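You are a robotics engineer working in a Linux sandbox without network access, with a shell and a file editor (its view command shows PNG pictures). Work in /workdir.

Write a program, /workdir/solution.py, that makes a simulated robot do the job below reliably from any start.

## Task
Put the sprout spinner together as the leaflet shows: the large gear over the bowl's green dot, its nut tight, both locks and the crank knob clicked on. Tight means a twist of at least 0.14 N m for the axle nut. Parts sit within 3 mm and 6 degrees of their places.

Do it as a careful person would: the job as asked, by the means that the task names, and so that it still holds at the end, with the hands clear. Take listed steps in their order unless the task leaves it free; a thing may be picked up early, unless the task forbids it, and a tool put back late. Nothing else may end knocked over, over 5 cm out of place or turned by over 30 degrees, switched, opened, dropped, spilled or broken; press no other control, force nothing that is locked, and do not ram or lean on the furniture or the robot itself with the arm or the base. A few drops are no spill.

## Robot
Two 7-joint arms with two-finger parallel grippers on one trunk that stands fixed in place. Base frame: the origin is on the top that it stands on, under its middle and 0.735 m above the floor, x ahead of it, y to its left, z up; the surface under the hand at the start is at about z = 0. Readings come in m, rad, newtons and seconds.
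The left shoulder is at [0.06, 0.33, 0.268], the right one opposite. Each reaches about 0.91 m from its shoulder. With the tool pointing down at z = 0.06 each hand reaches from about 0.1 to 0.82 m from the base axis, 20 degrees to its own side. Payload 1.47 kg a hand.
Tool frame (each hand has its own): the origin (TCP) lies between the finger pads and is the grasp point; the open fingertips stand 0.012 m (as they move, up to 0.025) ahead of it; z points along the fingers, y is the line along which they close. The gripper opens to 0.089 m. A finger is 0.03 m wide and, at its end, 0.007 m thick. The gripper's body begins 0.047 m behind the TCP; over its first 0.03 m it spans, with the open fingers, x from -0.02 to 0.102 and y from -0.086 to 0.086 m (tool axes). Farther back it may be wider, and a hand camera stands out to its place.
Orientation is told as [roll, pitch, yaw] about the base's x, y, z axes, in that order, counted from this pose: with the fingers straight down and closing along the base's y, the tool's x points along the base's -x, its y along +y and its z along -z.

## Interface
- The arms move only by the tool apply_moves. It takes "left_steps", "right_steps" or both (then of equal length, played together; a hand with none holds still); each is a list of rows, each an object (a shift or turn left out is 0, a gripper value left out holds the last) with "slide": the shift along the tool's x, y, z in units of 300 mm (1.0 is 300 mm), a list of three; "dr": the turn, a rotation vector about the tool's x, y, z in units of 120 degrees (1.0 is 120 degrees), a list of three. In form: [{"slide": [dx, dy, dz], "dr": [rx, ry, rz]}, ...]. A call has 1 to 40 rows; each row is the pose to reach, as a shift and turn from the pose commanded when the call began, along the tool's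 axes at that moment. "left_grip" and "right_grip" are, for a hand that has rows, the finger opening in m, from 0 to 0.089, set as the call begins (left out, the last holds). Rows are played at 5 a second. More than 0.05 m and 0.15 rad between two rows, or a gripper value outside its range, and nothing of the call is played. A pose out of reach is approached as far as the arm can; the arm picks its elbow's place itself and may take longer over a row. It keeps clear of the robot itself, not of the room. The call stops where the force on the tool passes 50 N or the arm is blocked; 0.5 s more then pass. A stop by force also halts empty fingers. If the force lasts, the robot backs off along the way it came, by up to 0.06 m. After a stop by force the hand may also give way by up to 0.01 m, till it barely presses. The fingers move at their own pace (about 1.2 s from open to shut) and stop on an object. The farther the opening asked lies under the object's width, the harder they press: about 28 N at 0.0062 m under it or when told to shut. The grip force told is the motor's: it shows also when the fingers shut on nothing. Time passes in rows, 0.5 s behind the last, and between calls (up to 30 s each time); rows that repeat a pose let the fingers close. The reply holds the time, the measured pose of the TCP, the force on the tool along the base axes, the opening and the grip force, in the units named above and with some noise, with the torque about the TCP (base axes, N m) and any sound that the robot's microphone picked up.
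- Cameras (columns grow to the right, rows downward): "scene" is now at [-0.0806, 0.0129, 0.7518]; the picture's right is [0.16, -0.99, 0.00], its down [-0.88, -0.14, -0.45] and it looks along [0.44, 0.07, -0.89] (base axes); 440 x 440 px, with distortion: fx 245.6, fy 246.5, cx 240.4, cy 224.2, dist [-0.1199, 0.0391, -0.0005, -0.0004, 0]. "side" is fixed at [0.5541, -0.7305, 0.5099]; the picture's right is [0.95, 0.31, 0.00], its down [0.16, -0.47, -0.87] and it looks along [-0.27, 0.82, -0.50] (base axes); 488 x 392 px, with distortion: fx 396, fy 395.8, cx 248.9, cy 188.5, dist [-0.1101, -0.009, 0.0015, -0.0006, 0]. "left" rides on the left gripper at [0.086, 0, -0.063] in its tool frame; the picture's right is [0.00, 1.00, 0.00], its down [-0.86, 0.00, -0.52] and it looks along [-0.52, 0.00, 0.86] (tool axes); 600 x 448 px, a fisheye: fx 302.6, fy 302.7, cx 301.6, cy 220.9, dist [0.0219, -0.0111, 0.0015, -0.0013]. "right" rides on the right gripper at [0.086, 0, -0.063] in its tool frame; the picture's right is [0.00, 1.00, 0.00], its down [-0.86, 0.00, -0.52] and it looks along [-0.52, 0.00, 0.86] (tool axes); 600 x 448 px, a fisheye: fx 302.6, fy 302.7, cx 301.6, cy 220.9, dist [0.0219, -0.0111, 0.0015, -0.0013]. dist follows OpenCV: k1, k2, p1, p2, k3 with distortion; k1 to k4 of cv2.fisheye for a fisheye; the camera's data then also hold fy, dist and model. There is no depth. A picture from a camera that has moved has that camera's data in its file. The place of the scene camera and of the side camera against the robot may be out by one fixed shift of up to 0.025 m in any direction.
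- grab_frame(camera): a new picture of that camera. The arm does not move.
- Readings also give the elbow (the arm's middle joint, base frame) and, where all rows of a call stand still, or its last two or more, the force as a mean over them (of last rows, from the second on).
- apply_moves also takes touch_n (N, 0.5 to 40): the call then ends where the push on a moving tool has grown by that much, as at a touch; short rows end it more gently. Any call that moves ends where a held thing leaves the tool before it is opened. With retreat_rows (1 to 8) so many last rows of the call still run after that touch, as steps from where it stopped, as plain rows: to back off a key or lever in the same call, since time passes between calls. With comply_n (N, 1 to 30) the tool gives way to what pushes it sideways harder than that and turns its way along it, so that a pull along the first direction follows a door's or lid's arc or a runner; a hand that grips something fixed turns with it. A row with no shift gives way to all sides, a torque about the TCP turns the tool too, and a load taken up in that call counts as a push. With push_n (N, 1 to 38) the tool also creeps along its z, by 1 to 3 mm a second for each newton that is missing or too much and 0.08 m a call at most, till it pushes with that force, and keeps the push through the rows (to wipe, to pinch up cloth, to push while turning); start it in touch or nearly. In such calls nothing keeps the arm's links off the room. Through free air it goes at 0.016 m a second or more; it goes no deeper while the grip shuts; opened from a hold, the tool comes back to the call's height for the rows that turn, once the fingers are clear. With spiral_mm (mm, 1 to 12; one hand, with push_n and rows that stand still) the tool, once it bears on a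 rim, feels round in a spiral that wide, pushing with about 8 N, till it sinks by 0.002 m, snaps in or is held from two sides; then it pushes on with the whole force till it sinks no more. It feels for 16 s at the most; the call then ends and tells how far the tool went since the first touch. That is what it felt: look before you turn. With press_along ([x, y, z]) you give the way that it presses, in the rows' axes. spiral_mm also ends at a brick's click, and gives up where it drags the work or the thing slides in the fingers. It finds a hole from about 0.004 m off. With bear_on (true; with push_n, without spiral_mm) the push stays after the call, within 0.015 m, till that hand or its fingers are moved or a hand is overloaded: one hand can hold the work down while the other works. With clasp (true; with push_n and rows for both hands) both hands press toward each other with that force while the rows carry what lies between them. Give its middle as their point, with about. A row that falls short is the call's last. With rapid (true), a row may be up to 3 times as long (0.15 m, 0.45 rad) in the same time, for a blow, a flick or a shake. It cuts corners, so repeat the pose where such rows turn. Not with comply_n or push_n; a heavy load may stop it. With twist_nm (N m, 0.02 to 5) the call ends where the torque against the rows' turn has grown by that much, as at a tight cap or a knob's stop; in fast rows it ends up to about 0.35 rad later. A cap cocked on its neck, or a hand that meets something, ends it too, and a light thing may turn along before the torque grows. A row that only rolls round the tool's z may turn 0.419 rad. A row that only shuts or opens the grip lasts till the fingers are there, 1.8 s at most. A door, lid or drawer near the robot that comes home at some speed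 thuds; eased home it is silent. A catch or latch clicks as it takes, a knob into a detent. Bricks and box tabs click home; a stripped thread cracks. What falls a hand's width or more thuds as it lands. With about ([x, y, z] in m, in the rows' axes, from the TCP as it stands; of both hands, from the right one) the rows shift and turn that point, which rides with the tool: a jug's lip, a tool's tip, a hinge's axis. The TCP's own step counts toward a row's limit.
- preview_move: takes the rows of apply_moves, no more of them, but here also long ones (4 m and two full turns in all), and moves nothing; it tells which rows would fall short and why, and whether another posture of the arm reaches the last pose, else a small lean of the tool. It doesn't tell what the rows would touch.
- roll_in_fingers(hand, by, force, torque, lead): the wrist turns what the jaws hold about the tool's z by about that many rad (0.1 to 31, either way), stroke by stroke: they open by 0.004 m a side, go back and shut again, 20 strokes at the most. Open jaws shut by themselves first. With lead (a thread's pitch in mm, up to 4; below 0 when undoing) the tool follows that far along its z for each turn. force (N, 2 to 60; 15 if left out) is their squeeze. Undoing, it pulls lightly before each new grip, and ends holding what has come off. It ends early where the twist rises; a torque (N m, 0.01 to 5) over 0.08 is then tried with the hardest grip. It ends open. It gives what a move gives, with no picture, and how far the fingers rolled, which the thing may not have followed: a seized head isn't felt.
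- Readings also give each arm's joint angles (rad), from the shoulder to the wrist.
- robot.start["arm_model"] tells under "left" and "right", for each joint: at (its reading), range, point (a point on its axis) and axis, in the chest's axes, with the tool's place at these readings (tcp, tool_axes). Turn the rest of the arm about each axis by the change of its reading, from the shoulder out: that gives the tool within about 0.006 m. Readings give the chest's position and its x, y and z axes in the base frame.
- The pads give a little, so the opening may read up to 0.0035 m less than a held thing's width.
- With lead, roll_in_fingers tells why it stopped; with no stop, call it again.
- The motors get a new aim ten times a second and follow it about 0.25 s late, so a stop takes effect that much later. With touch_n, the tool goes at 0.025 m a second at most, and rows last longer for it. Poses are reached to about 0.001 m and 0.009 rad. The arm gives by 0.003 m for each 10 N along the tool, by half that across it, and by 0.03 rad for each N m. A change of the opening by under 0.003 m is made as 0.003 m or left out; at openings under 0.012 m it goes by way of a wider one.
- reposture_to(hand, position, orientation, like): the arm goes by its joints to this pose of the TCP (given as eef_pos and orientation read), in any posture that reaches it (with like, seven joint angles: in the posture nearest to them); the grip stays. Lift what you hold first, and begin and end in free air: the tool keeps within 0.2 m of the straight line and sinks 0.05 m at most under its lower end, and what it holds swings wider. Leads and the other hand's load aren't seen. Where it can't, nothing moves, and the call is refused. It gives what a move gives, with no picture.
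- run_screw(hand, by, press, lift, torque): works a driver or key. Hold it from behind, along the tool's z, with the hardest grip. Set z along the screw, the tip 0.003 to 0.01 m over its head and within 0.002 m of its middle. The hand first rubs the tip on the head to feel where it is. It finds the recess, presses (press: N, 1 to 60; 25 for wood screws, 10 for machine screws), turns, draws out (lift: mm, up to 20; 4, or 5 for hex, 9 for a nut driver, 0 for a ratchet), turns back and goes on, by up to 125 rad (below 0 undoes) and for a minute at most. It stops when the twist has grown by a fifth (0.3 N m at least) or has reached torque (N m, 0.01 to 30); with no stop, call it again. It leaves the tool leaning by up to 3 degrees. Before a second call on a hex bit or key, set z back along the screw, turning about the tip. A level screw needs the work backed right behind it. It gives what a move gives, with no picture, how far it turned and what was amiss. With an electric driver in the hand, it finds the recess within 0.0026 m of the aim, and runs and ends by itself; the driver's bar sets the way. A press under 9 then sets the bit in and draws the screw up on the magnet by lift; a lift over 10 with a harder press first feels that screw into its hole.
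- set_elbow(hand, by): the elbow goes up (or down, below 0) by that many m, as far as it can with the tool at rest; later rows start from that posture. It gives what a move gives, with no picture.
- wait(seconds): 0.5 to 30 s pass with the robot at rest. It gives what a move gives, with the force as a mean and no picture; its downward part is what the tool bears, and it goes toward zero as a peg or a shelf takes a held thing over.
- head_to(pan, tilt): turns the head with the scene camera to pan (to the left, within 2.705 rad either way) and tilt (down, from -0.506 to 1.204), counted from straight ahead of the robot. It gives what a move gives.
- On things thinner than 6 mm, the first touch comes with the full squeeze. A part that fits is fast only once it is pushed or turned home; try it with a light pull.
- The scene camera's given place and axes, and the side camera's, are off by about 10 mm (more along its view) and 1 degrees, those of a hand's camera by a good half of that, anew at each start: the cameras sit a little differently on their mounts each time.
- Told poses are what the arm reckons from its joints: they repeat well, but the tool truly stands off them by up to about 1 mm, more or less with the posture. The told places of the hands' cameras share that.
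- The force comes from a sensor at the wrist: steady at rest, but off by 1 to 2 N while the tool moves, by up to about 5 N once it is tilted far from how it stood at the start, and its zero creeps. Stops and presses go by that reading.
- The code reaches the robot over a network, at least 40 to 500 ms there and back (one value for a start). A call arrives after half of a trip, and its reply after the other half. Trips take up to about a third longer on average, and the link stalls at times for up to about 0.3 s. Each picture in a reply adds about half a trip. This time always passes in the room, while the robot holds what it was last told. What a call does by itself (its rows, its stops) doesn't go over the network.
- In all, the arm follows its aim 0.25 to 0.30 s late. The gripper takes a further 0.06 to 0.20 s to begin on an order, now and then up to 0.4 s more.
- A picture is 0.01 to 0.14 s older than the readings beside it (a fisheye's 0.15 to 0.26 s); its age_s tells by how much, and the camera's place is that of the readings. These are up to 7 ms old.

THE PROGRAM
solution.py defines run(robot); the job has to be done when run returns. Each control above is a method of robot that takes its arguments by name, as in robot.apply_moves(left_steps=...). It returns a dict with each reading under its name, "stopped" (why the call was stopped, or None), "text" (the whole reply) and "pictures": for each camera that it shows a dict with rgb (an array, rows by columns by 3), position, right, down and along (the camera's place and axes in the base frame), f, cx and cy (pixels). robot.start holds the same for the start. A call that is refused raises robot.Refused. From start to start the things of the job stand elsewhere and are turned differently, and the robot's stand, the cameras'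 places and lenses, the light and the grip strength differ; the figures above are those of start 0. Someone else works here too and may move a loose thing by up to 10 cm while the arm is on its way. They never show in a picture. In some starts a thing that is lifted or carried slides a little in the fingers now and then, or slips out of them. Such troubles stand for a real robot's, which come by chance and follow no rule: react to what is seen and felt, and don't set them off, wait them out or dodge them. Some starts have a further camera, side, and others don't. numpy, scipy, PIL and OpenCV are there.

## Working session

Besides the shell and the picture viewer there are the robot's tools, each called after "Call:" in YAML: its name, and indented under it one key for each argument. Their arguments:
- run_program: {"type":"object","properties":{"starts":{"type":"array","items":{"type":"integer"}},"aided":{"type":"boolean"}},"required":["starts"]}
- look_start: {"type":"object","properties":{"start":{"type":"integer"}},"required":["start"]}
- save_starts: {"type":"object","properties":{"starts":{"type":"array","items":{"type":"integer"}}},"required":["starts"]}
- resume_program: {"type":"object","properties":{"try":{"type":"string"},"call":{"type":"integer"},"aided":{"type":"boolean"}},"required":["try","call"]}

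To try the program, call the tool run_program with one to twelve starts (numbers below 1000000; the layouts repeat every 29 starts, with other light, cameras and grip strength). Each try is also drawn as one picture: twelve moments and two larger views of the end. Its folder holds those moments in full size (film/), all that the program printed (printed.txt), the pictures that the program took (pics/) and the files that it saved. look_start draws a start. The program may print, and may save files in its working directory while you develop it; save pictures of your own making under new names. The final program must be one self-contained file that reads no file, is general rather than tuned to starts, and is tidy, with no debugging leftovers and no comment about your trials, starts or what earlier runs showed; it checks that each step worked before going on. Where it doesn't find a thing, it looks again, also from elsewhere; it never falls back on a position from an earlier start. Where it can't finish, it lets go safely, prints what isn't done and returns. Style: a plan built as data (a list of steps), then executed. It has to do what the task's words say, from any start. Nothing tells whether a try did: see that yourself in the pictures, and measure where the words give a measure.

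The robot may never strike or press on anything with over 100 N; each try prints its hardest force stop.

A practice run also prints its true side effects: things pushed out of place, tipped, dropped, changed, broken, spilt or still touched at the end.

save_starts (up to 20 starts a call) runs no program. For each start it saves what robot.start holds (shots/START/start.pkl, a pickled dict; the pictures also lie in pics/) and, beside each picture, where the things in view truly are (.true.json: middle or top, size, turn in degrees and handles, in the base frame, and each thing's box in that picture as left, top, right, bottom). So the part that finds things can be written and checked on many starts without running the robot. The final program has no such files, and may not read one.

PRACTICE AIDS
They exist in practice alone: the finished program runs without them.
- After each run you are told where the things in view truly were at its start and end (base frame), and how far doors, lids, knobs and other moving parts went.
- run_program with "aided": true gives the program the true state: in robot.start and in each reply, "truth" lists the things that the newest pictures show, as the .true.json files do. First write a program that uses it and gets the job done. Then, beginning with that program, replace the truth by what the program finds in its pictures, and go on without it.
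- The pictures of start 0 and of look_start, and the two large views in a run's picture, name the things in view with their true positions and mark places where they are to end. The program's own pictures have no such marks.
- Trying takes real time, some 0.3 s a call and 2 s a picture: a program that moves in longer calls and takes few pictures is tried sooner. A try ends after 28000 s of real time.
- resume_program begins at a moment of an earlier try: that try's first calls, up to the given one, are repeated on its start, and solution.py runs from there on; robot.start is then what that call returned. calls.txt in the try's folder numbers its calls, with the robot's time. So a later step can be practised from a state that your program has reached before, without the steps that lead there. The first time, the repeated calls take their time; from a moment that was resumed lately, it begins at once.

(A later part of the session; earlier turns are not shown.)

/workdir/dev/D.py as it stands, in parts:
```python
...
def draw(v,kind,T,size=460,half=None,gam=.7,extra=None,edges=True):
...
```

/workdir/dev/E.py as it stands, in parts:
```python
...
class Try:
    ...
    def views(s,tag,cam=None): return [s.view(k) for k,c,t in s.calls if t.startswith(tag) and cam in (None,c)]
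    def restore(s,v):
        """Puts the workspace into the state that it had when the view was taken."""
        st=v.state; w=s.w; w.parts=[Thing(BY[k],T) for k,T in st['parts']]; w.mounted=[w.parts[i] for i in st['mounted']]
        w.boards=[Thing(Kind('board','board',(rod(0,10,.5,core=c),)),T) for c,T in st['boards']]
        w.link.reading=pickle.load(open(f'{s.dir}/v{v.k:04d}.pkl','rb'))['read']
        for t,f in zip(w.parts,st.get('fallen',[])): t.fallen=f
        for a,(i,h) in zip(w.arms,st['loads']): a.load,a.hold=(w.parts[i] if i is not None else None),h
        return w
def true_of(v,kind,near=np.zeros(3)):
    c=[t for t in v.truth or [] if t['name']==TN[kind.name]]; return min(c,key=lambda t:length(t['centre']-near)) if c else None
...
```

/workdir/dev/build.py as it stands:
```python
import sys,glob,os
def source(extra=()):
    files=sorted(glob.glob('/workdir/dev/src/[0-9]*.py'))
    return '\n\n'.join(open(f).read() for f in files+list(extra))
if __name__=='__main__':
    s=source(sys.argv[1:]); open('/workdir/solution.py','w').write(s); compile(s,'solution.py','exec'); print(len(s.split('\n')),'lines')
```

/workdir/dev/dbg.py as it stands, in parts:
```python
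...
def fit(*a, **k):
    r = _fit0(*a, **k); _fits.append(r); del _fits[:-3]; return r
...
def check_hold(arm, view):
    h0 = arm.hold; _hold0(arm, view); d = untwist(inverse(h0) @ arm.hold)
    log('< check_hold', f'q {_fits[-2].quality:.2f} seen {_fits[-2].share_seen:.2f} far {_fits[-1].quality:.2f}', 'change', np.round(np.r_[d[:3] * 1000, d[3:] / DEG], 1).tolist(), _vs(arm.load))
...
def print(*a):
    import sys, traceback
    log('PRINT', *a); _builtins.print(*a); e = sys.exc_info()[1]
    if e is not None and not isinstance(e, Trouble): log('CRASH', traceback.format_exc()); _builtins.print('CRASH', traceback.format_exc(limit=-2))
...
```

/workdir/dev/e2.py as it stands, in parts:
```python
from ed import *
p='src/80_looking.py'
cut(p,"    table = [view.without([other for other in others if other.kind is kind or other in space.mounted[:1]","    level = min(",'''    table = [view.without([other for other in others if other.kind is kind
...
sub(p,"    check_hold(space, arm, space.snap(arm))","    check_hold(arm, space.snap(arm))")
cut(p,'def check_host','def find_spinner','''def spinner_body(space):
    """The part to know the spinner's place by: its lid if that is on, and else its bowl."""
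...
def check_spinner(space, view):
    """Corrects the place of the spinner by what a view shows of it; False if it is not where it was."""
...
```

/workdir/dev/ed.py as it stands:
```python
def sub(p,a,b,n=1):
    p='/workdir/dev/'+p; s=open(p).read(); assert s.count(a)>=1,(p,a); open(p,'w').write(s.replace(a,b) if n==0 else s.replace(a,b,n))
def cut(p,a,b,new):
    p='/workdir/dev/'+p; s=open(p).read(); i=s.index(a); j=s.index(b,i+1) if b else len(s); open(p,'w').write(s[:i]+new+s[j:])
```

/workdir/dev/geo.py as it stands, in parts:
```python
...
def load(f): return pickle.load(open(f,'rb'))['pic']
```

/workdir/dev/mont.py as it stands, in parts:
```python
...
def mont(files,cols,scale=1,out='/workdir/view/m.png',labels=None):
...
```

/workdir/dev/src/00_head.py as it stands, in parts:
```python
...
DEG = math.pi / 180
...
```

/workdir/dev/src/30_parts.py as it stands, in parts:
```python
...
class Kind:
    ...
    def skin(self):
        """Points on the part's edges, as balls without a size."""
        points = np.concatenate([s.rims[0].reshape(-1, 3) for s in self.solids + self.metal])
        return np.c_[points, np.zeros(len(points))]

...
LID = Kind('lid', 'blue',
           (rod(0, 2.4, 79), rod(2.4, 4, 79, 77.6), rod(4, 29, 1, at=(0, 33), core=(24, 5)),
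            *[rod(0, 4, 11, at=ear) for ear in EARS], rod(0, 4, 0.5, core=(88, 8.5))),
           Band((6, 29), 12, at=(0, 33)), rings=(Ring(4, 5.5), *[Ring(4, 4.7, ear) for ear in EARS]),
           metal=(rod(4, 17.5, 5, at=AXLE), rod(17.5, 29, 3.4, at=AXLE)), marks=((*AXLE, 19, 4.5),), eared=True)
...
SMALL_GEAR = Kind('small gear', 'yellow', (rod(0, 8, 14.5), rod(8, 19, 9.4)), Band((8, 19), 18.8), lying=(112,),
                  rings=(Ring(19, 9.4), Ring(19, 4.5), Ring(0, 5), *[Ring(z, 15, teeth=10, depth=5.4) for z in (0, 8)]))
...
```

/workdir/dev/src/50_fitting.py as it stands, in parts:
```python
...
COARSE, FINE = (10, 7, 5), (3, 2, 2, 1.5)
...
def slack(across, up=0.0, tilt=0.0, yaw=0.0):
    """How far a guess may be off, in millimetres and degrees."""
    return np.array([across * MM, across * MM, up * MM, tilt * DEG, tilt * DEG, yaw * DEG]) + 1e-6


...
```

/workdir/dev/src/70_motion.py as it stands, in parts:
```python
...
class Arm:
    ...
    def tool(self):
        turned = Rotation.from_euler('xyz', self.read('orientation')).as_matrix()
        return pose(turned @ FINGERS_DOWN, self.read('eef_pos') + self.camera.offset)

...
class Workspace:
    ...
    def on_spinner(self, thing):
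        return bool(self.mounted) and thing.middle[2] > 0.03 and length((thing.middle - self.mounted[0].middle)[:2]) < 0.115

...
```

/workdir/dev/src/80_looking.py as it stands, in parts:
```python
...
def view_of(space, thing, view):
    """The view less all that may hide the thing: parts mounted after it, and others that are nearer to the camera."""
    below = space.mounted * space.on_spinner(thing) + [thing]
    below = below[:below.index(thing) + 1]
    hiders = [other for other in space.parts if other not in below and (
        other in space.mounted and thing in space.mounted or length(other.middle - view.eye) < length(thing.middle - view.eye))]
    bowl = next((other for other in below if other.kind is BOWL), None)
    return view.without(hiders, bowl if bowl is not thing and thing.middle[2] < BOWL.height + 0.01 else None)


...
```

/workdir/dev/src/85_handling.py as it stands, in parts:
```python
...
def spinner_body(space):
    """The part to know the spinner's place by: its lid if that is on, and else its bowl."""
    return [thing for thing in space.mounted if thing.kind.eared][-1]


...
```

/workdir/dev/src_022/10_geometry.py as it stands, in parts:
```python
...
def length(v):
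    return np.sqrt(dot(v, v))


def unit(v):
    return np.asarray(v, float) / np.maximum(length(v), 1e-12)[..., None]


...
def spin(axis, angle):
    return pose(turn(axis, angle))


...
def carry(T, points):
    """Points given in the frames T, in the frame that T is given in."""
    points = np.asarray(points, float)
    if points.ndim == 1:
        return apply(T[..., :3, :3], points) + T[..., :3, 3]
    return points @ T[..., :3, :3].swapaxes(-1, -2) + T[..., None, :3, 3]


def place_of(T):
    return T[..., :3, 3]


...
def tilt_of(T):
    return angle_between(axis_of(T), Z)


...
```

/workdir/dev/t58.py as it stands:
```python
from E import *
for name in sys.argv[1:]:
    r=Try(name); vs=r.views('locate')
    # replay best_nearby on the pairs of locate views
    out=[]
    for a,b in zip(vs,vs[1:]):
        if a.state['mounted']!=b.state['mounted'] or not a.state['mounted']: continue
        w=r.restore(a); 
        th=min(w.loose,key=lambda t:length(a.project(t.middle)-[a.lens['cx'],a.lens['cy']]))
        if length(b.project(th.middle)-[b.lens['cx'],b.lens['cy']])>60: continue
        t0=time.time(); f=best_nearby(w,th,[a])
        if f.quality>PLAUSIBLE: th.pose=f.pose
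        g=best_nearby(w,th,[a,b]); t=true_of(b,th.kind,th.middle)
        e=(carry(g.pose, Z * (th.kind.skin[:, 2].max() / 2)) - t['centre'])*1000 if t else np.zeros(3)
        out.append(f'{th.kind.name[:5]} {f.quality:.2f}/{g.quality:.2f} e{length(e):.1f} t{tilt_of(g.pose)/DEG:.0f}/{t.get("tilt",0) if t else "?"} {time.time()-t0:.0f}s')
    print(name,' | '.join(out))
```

```bash
cd /workdir/dev; cat > e1.py <<'EOF'
from ed import *
sub('src/80_looking.py',"below = space.mounted * space.on_spinner(thing) + [thing]","below = (space.mounted if space.on_spinner(thing) else []) + [thing]")
EOF
python e1.py; cat > t59.py <<'EOF'
from E import *
for name in sys.argv[1:]:
    r=Try(name); out=[]
    for v in r.views('check_host')+r.views('mount')+r.views('aim'):
        if not any(i is not None for i,h in v.state['loads']): continue
        w=r.restore(v); arm=r.arms[v.cam]
        if not arm.load: continue
        arm.load.pose=arm.tool@arm.hold; k=arm.load.kind
        check_hold(arm,v); t=true_of(v,k,arm.load.middle); e=(carry(arm.load.pose, Z * (k.skin[:, 2].max() / 2)) - t['centre'])*1000 if t else np.zeros(3)
        body=spinner_body(w); f=fit(body.kind, body.pose, [view_of(w, body, v)], slack(1.5, 0.1, 0.1, 0.5), (5, *FINE))
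        ok=check_spinner(w,v); tb=true_of(v,body.kind); eb=(place_of(body.pose)-tb['centre'])*1000 if tb else np.zeros(3)
        out.append(f'{k.name[:5]} H{e.round(1)} S{"" if ok else "!"}{f.quality:.2f}/{f.share_seen:.2f} rel{(e-eb)[:2].round(1)}'.replace('  ',' ').replace('[ ','['))
    print(name,' | '.join(out))
EOF
(python t58.py 022_0 022_1 022_3 022_12 > /tmp/o1.txt 2>&1 &); python t59.py 022_0 022_1 022_3 022_4 022_7 022_12; sleep 45; cat /tmp/o1.txt
```

```text
022_0 baske H[-0.2 -0.1 -1.2] S0.63/0.40 rel[0.1 -0.8] | drive H[-0.4 -0.4 -1.5] S0.63/0.46 rel[-0.4 0.3] | lid H[0.2 -1.6 -0.8] S0.70/0.20 rel[0.2 -1.1] | lock H[0.5 0.9 -1.1] S0.47/0.48 rel[0.1 -0.2] | lock H[-1.5 0.2 -0.3] S0.58/0.66 rel[0.3 0.4] | small H[-1.7 1.3 0.1] S0.52/0.80 rel[-3.  1.1] | large H[-1.1 -0.1 -1.4] S0.67/0.51 rel[0.1 1.3] | nut H[0.9 1.6 -0.6] S0.54/0.68 rel[1. 1.5] | knob H[0.4 -0.3 -0. ] S0.53/0.23 rel[-0. -1.1]
022_1 baske H[-0.3 1. -1.3] S0.62/0.37 rel[-0. -0.5] | drive H[0.7 0.6 -1.5] S0.76/0.43 rel[0.2 -0.3] | lid H[1.3 -1.5 0.3] S0.73/0.20 rel[1.5 -0.8] | lock H[0. -0.6 -0.1] S0.64/0.55 rel[0.8 0.1] | lock H[-0.5 -0.3 -0.6] S0.60/0.78 rel[-0.1 0.5] | small H[-1.5 0.3 -0.4] S0.57/0.71 rel[-1.1 1.5] | large H[-0.8 0.4 -0.7] S0.61/0.61 rel[-1.3 1. ] | nut H[1.5 -0.1 -0.7] S0.72/0.58 rel[2.5 0.8] | knob H[0.4 -0.7 -0.9] S0.83/0.32 rel[1.4 1.3]
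022_3 baske H[-1.3 0.5 -1. ] S0.59/0.48 rel[-0.9 0.2] | drive H[0.8 -0. -1.8] S0.65/0.50 rel[-0.7 0.9] | lid H[0.5 1.7 -0.4] S0.56/0.18 rel[0.7 1. ] | lock H[-1.1 0.6 0. ] S0.53/0.54 rel[-0.4 -0.6] | lock H[0.3 0.2 0.1] S0.61/0.44 rel[2.1 1. ] | small H[0.4 -0.9 0.3] S0.57/0.74 rel[0.8 -0. ] | large H[-1.4 1. -0.7] S0.67/0.29 rel[-0.7 -0.4] | nut H[-0.5 -0.1 -0.4] S0.62/0.56 rel[0.4 -0.1] | knob H[0.7 0.2 -0.3] S0.48/0.58 rel[0.5 1.6]
022_4 baske H[0.2 0.3 -0.8] S0.64/0.47 rel[-0.3 0.7] | drive H[-0.2 -0.7 -0.7] S0.45/0.46 rel[-0.4 -0.3] | lid H[0.2 -0.1 -0.6] S0.74/0.19 rel[-0.1 0.1] | lock H[-0.3 0.1 -0.6] S0.62/0.74 rel[-0.6 0.1]
022_7 baske H[0.7 0.8 0.1] S!0.00/0.00 rel[0.7 -0.2] | drive H[1.2 0.2 -1.6] S0.80/0.44 rel[-0. -0.1] | lid H[1.1 2.1 0.3] S0.69/0.14 rel[1.2 1.2] | lid H[1. -0.6 1.4] S0.66/0.18 rel[1.9 -0.9] | lock H[0.1 1.3 0.5] S0.54/0.72 rel[1.3 1.4] | lock H[-0.1 0.3 -0.1] S0.60/0.31 rel[0.6 -1.2] | small H[-1.4 -1.1 -0. ] S0.64/0.83 rel[-3.6 -2.2] | small H[-1.7 -1.3 3.4] S0.47/0.76 rel[-4.2 -1.7]
022_12 baske H[0.3 1.8 -0.5] S0.61/0.30 rel[0.1 -0.2] | drive H[-0.8 1.5 -1.6] S0.67/0.50 rel[-0.4 -0. ] | lid H[1.3 1.7 1.8] S0.65/0.17 rel[1.7 0.1] | lock H[1.1 -0. -1.1] S0.55/0.90 rel[0.1 -1.2] | lock H[-0.2 -2.5 0.5] S0.56/0.77 rel[0.5 0. ] | small H[-0.8 0.6 0.4] S0.41/0.70 rel[1.1 -0.5] | large H[0.4 1.5 -0.2] S0.44/0.34 rel[1.8 -2.1] | nut H[0.6 0.6 -0.2] S0.63/0.60 rel[1.3 -1.8] | knob H[-0.7 -0. -0. ] S!0.07/0.16 rel[-1.8 -1.5] | knob H[-1.4 -0.7 0.1] S0.57/0.56 rel[0. -2.9] | knob H[-0.8 -0.8 -0.4] S0.52/0.69 rel[1.2 -2. ] | knob H[0.4 1.4 -0.6] S0.50/0.69 rel[2.4 0.4]
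```

```bash
cd /workdir/dev; cat /tmp/o1.txt; python U.py 022 8; cat > t60.py <<'EOF'
from E import *
ims=[]
for name in sys.argv[1:]:
    r=Try(name); out=[]
    for v in r.views('check_host')+r.views('mount')+r.views('aim'):
        if not any(i is not None for i,h in v.state['loads']): continue
        w=r.restore(v); arm=r.arms[v.cam]
        if not arm.load or arm.load.kind is not SMALL_GEAR: continue
        arm.load.pose=arm.tool@arm.hold; k=arm.load.kind; t=true_of(v,k,arm.load.middle)
        err=lambda: ((carry(arm.load.pose, Z * (k.skin[:, 2].max() / 2)) - t['centre'])*1000@arm.tool[:3,:3]).round(1)
        e0=err(); check_hold(arm,v); e1=err()
        body=spinner_body(w); check_spinner(w,v); tb=true_of(v,body.kind); eb=((place_of(body.pose)-tb['centre'])*1000*[1,1,0]@arm.tool[:3,:3]).round(1)
        print(name,v.cam,'tool axes: before',e0,'after',e1,'lid',eb,'tilt',round(tilt_of(arm.load.pose)/DEG,1),t.get('tilt',0), 'tooltilt',round(tilt_of(arm.tool@spin(X,math.pi))/DEG))
        ims.append(draw(v,k,arm.load.pose,300,extra=name)); ims.append(draw(v,LID,body.pose,300))
mont(ims,4)
EOF
python t60.py 022_0 022_1 022_3 022_7 022_12; cat mont.py
```

```text
sgear 0 117s L(-0.8 -1.1 -2.9) R a15 u3 d4.0 t16 !!the fingers did not shut on the small gear as they should L(1.7 2.8 -0.5) R a-15 u-5 d4.5 t15 H.17/.54(-1.9 1.4 -0.3) NOT 0.2[-1.5 0.9] I.59(0.3 0.2 -1.4)
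sgear 1 85s L(0.5 -0.7 -0.5) R a-30 u7 d2.5 t30 H.44/.60(-1.7 0.3 -0.2) NOT 0.1[0.3 0.6] I.63(-0.4 -0.8 -0.6)
sgear 3 132s L(-1.3 1.4 -1.4) L a60 u-12 d3.0 t39 RELAY0 H.31/.53(-0.9 -0.8 -2.4) L(-0.7 0.2 -0.5) L a15 u5 d4.5 t15 H.38/.55(0.1 -0.7 -0.2) NOT -0.4[0.9 -0.6] I.55(-0.2 -0.6 -0.2)
sgear 7 230s L(-0.1 0.6 -0.1) L a-30 u-1 d2.5 t2 H.33/.51(-1.5 -1.1 2.3) SPIRAL !!the small gear stops 3 mm short of its seat H.31/.50(0.4 -0.1 0.9) L(1.9 0.5 2.5) L a-45 u-1 d-0.0 t45 H.32/.56(-1.7 -1.3 3.4) SPIRAL !!the small gear stops 17 mm short of its seat thud@? ~ the small gear slipped out of the fingers
sgear 12 128s L(-0.4 -0.1 -0.5) L a-30 u7 d2.5 t30 !!no arm gets to where it is needed H.31/.50(-0.1 1.2 1.1) L(0.6 -0.7 -0.5) L a-30 u7 d2.5 t30 H.00/.00(-0.8 0.6 0.4) NOT 0.6[0.1 0.8] I.60(0.4 0.8 -0.6)
022_0 right tool axes: before [ 2.3  0.3 -0.3] after [ 2.1  0.3 -0.6] lid [-0.9  0.8  0.2] tilt 0.1 0 tooltilt 15
022_1 right tool axes: before [-1.1 -0.2  1. ] after [-1.1 -0.1  1.1] lid [-0.3  1.3  0.2] tilt 0.2 0 tooltilt 30
022_3 left tool axes: before [ 0.9  0.5 -0.4] after [ 0.8  0.5 -0.1] lid [0.1 0.9 0. ] tilt 0.1 1 tooltilt 15
022_7 left tool axes: before [ 2.1 -0.7 -0.1] after [ 1.4 -0.7 -0.8] lid [-2.1  0.5  1.2] tilt 0.7 3 tooltilt 30
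022_7 left tool axes: before [-1.2 -1.3 -3.7] after [-1.2 -1.3 -3.6] lid [-1.8  0.5  1.7] tilt 0.7 27 tooltilt 45
022_12 left tool axes: before [-0.9 -0.6  0. ] after [-0.9 -0.6  0. ] lid [-1.7 -1.1  1. ] tilt 0.2 1 tooltilt 30
import cv2,numpy as np,sys
def mont(files,cols,scale=1,out='/workdir/view/m.png',labels=None):
    ims=[cv2.imread(f) if isinstance(f,str) else f for f in files]
    ims=[cv2.resize(i,None,fx=scale,fy=scale,interpolation=cv2.INTER_CUBIC if scale>1 else cv2.INTER_AREA) for i in ims]
    h=max(i.shape[0] for i in ims); w=max(i.shape[1] for i in ims)
    rows=(len(ims)+cols-1)//cols
    M=np.zeros((rows*h,cols*w,3),np.uint8)
    for k,i in enumerate(ims):
        i=i.copy()
        if labels: cv2.putText(i,str(labels[k]),(3,14),0,0.5,(0,255,255),1,cv2.LINE_AA)
        M[k//cols*h:k//cols*h+i.shape[0],k%cols*w:k%cols*w+i.shape[1]]=i
    cv2.imwrite(out,M)
if __name__=='__main__':
    import os
    mont(sys.argv[4:],int(sys.argv[1]),float(sys.argv[2]),sys.argv[3],labels=['/'.join(f.split('/')[-3:]) for f in sys.argv[4:]])
```

View /workdir/view/m.png

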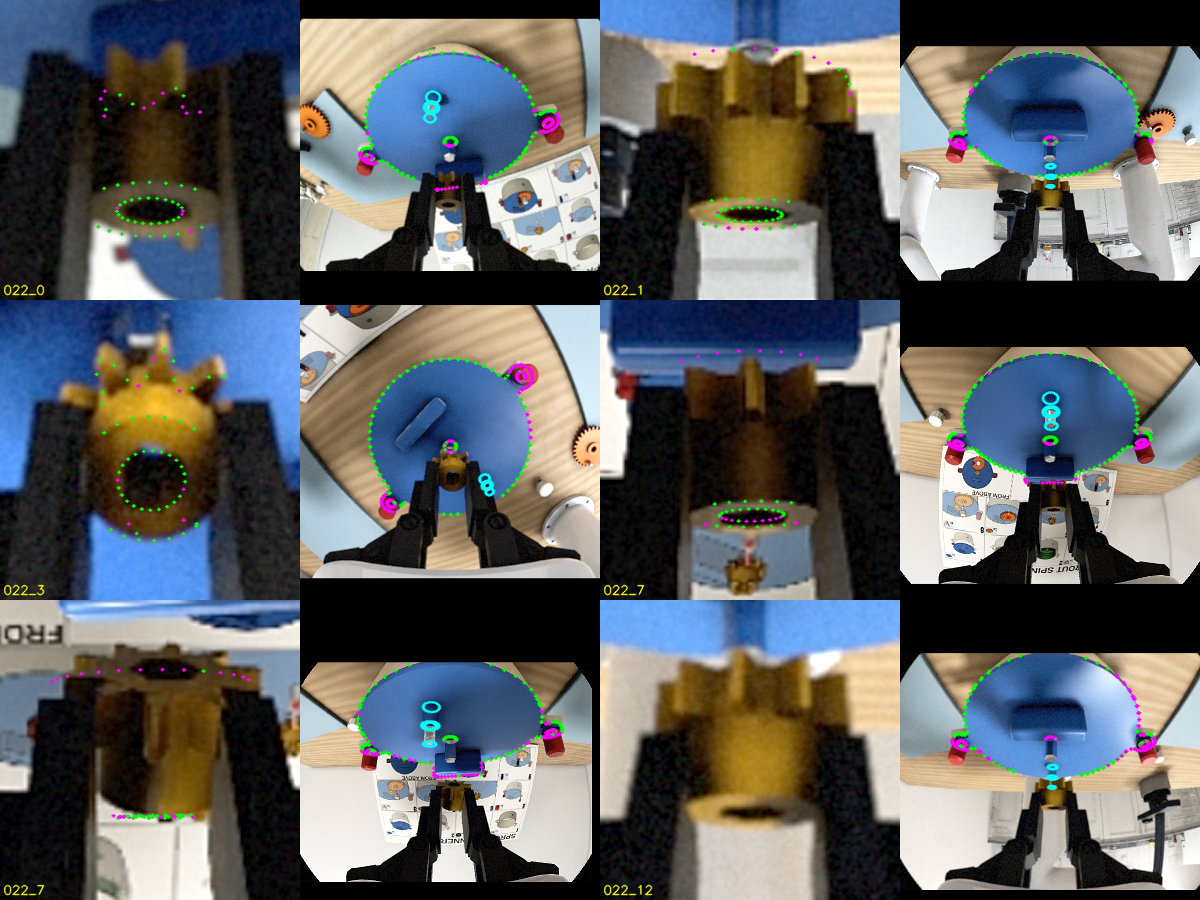

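```bash
cat /tmp/o1.txt
```

```text
(no output)
```

```bash
cd /workdir/dev; cat > t61.py <<'EOF'
from E import *
V={'base':slack(1.5,.1,.1,.5),'up1':slack(1.5,1,.1,.5),'up2':slack(1.5,2,.1,.5),'up1t.5':slack(1.5,1,.5,.5),'up2t1':slack(2,2,1,.5)}
R={k:[] for k in V}; Zs={k:[] for k in V}
for name in sys.argv[1:]:
    r=Try(name)
    for v in r.views('check_host')+r.views('mount')+r.views('aim'):
        if not any(i is not None for i,h in v.state['loads']): continue
        w=r.restore(v); arm=r.arms[v.cam]
        if not arm.load: continue
        arm.load.pose=arm.tool@arm.hold; k=arm.load.kind
        check_hold(arm,v); t=true_of(v,k,arm.load.middle)
        if not t or t.get('tilt',0)>2: continue
        e=(carry(arm.load.pose, Z * (k.skin[:, 2].max() / 2)) - t['centre'])*1000
        body=spinner_body(w); tb=true_of(v,body.kind); vv=[view_of(w, body, v)]
        for key,l in V.items():
            f=fit(body.kind, body.pose, vv, l, (5, *FINE))
            if f.quality<.33: continue
            eb=(place_of(f.pose)-np.r_[tb['centre'][:2],tb['foot_top_z'][0]])*1000; fw=unit((body.middle-v.eye)*[1,1,0])
            R[key].append([(e-eb)@fw,(e-eb)@np.cross(Z,fw),(e-eb)[2],eb@fw,eb[2]])
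for k,a in R.items(): a=np.array(a); print(k,len(a),'mean',a.mean(0).round(2),'sd',a.std(0).round(2),'max',length(a[:,:2]).max().round(1))
EOF
python t61.py 022_0 022_1 022_3 022_4 022_7 022_12; cat /tmp/o1.txt
```

```text
base 44 mean [-0.31 -0.16 -0.22  0.53 -0.25] sd [1.02 1.05 0.8  1.01 0.22] max 3.2
up1 44 mean [-0.32 -0.18 -0.09  0.54 -0.38] sd [0.96 1.   0.93 0.9  0.51] max 3.3
up2 44 mean [-0.33 -0.18 -0.04  0.55 -0.44] sd [0.95 0.99 1.03 0.89 0.62] max 3.3
up1t.5 44 mean [-0.35 -0.15  0.02  0.58 -0.49] sd [0.96 0.97 0.93 0.88 0.51] max 3.4
up2t1 45 mean [-0.38 -0.18  0.19  0.59 -0.66] sd [0.95 0.95 1.06 0.86 0.67] max 3.5
022_0 baske 0.37/0.57 e0.8 t0/0 0s | drive 0.68/0.73 e0.3 t0/0 1s | lid 0.55/0.61 e1.2 t0/0 1s | lock 0.56/0.36 e74.0 t0/0 1s | lock 0.48/0.40 e16.3 t0/0 1s | lock 0.57/0.52 e1.3 t0/0 2s | small 0.58/0.43 e2.0 t0/0 1s | small 0.63/0.40 e5.5 t0/0 2s | small 0.58/0.41 e3.4 t0/0 2s | large 0.38/0.61 e1.6 t0/0 2s | nut 0.62/0.56 e0.8 t0/0 1s | nut 0.43/0.47 e0.6 t0/0 1s | nut 0.53/0.38 e6.2 t58/0 3s | nut 0.42/0.54 e0.4 t0/0 1s | nut 0.65/0.59 e0.4 t0/0 1s | knob 0.78/0.55 e0.7 t90/90 2s | knob 0.50/0.45 e0.5 t90/90 1s
022_1 baske 0.51/0.59 e1.0 t0/0 1s | drive 0.74/0.76 e1.1 t0/0 1s | lid 0.62/0.57 e1.2 t6/6 1s | lock 0.73/0.70 e1.4 t0/0 1s | lock 0.70/0.71 e1.0 t0/0 1s | small 0.62/0.63 e1.0 t0/0 3s | large 0.67/0.68 e1.0 t0/0 2s | nut 0.72/0.62 e1.4 t0/0 1s | nut 0.68/0.66 e0.9 t0/0 1s | knob 0.21/0.41 e1.5 t90/90 5s | knob 0.50/0.45 e1.4 t90/90 1s | knob 0.26/0.44 e1.7 t90/90 1s
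022_3 baske 0.47/0.57 e1.0 t0/0 1s | drive 0.68/0.59 e1.7 t9/9 1s | lid 0.51/0.58 e1.8 t0/0 1s | lock 0.54/0.55 e0.7 t0/0 1s | lock 0.56/0.33 e101.1 t90/0 1s | lock 0.59/0.52 e0.9 t0/0 2s | small 0.32/0.39 e2.6 t38/41 4s | small 0.63/0.62 e0.9 t0/0 1s | large 0.48/0.52 e1.9 t14/14 1s | nut 0.76/0.58 e1.0 t0/0 1s | nut 0.58/0.52 e0.3 t0/0 1s | knob 0.47/0.43 e1.2 t90/90 2s
022_12 baske 0.58/0.59 e1.1 t0/0 1s | drive 0.80/0.71 e1.8 t0/0 1s | lid 0.45/0.55 e0.7 t0/0 1s | lock 0.62/0.58 e1.2 t0/0 1s | lock 0.58/0.49 e1.3 t90/87 2s | lock 0.62/0.34 e66.6 t90/90 1s | lock 0.67/0.41 e58.9 t90/90 1s | small 0.62/0.63 e0.7 t0/0 1s | small 0.55/0.60 e1.0 t0/0 1s | large 0.64/0.68 e1.0 t0/0 2s | nut 0.67/0.60 e1.1 t0/0 1s | knob 0.71/0.65 e1.1 t90/90 2s | knob 0.48/0.41 e0.6 t2/0 4s | knob 0.52/0.46 e1.5 t3/0 0s | knob 0.47/0.44 e1.4 t3/0 0s | knob 0.54/0.35 e2.2 t1/0 5s | knob 0.51/0.45 e0.7 t6/0 0s | knob 0.51/0.45 e2.0 t2/0 0s | knob 0.47/0.43 e0.4 t6/0 3s
```

```bash
cd /workdir; sed -i 's/slack(1.5, 0.1, 0.1, 0.5), (5, \*FINE))/slack(1.5, 0.7, 0.1, 0.5), (5, *FINE))/' dev/src/85_handling.py; for f in runs/022_*/log.txt; do awk '/=== STEP/{s=$3} /heard/{match($0,/heard:.*/); print s, substr($0,RSTART,60)}' $f; done | sort | uniq -c; python dev/build.py dev/rec.py dev/dbg.py
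```

```text
      3 12 heard: snap
      1 6 heard: pop
      5 6 heard: snap
      1 6 heard: snap stopped in row 6 (right hand): it sank and bears
      4 7 heard: snap
      1 7 heard: snap stopped in row 6 (left hand): it sank and bears 
      1 7 heard: thud stopped (right hand): the held thing left the to
      1 8 heard: thud stopped (left hand): the held thing left the too
2378 lines
```

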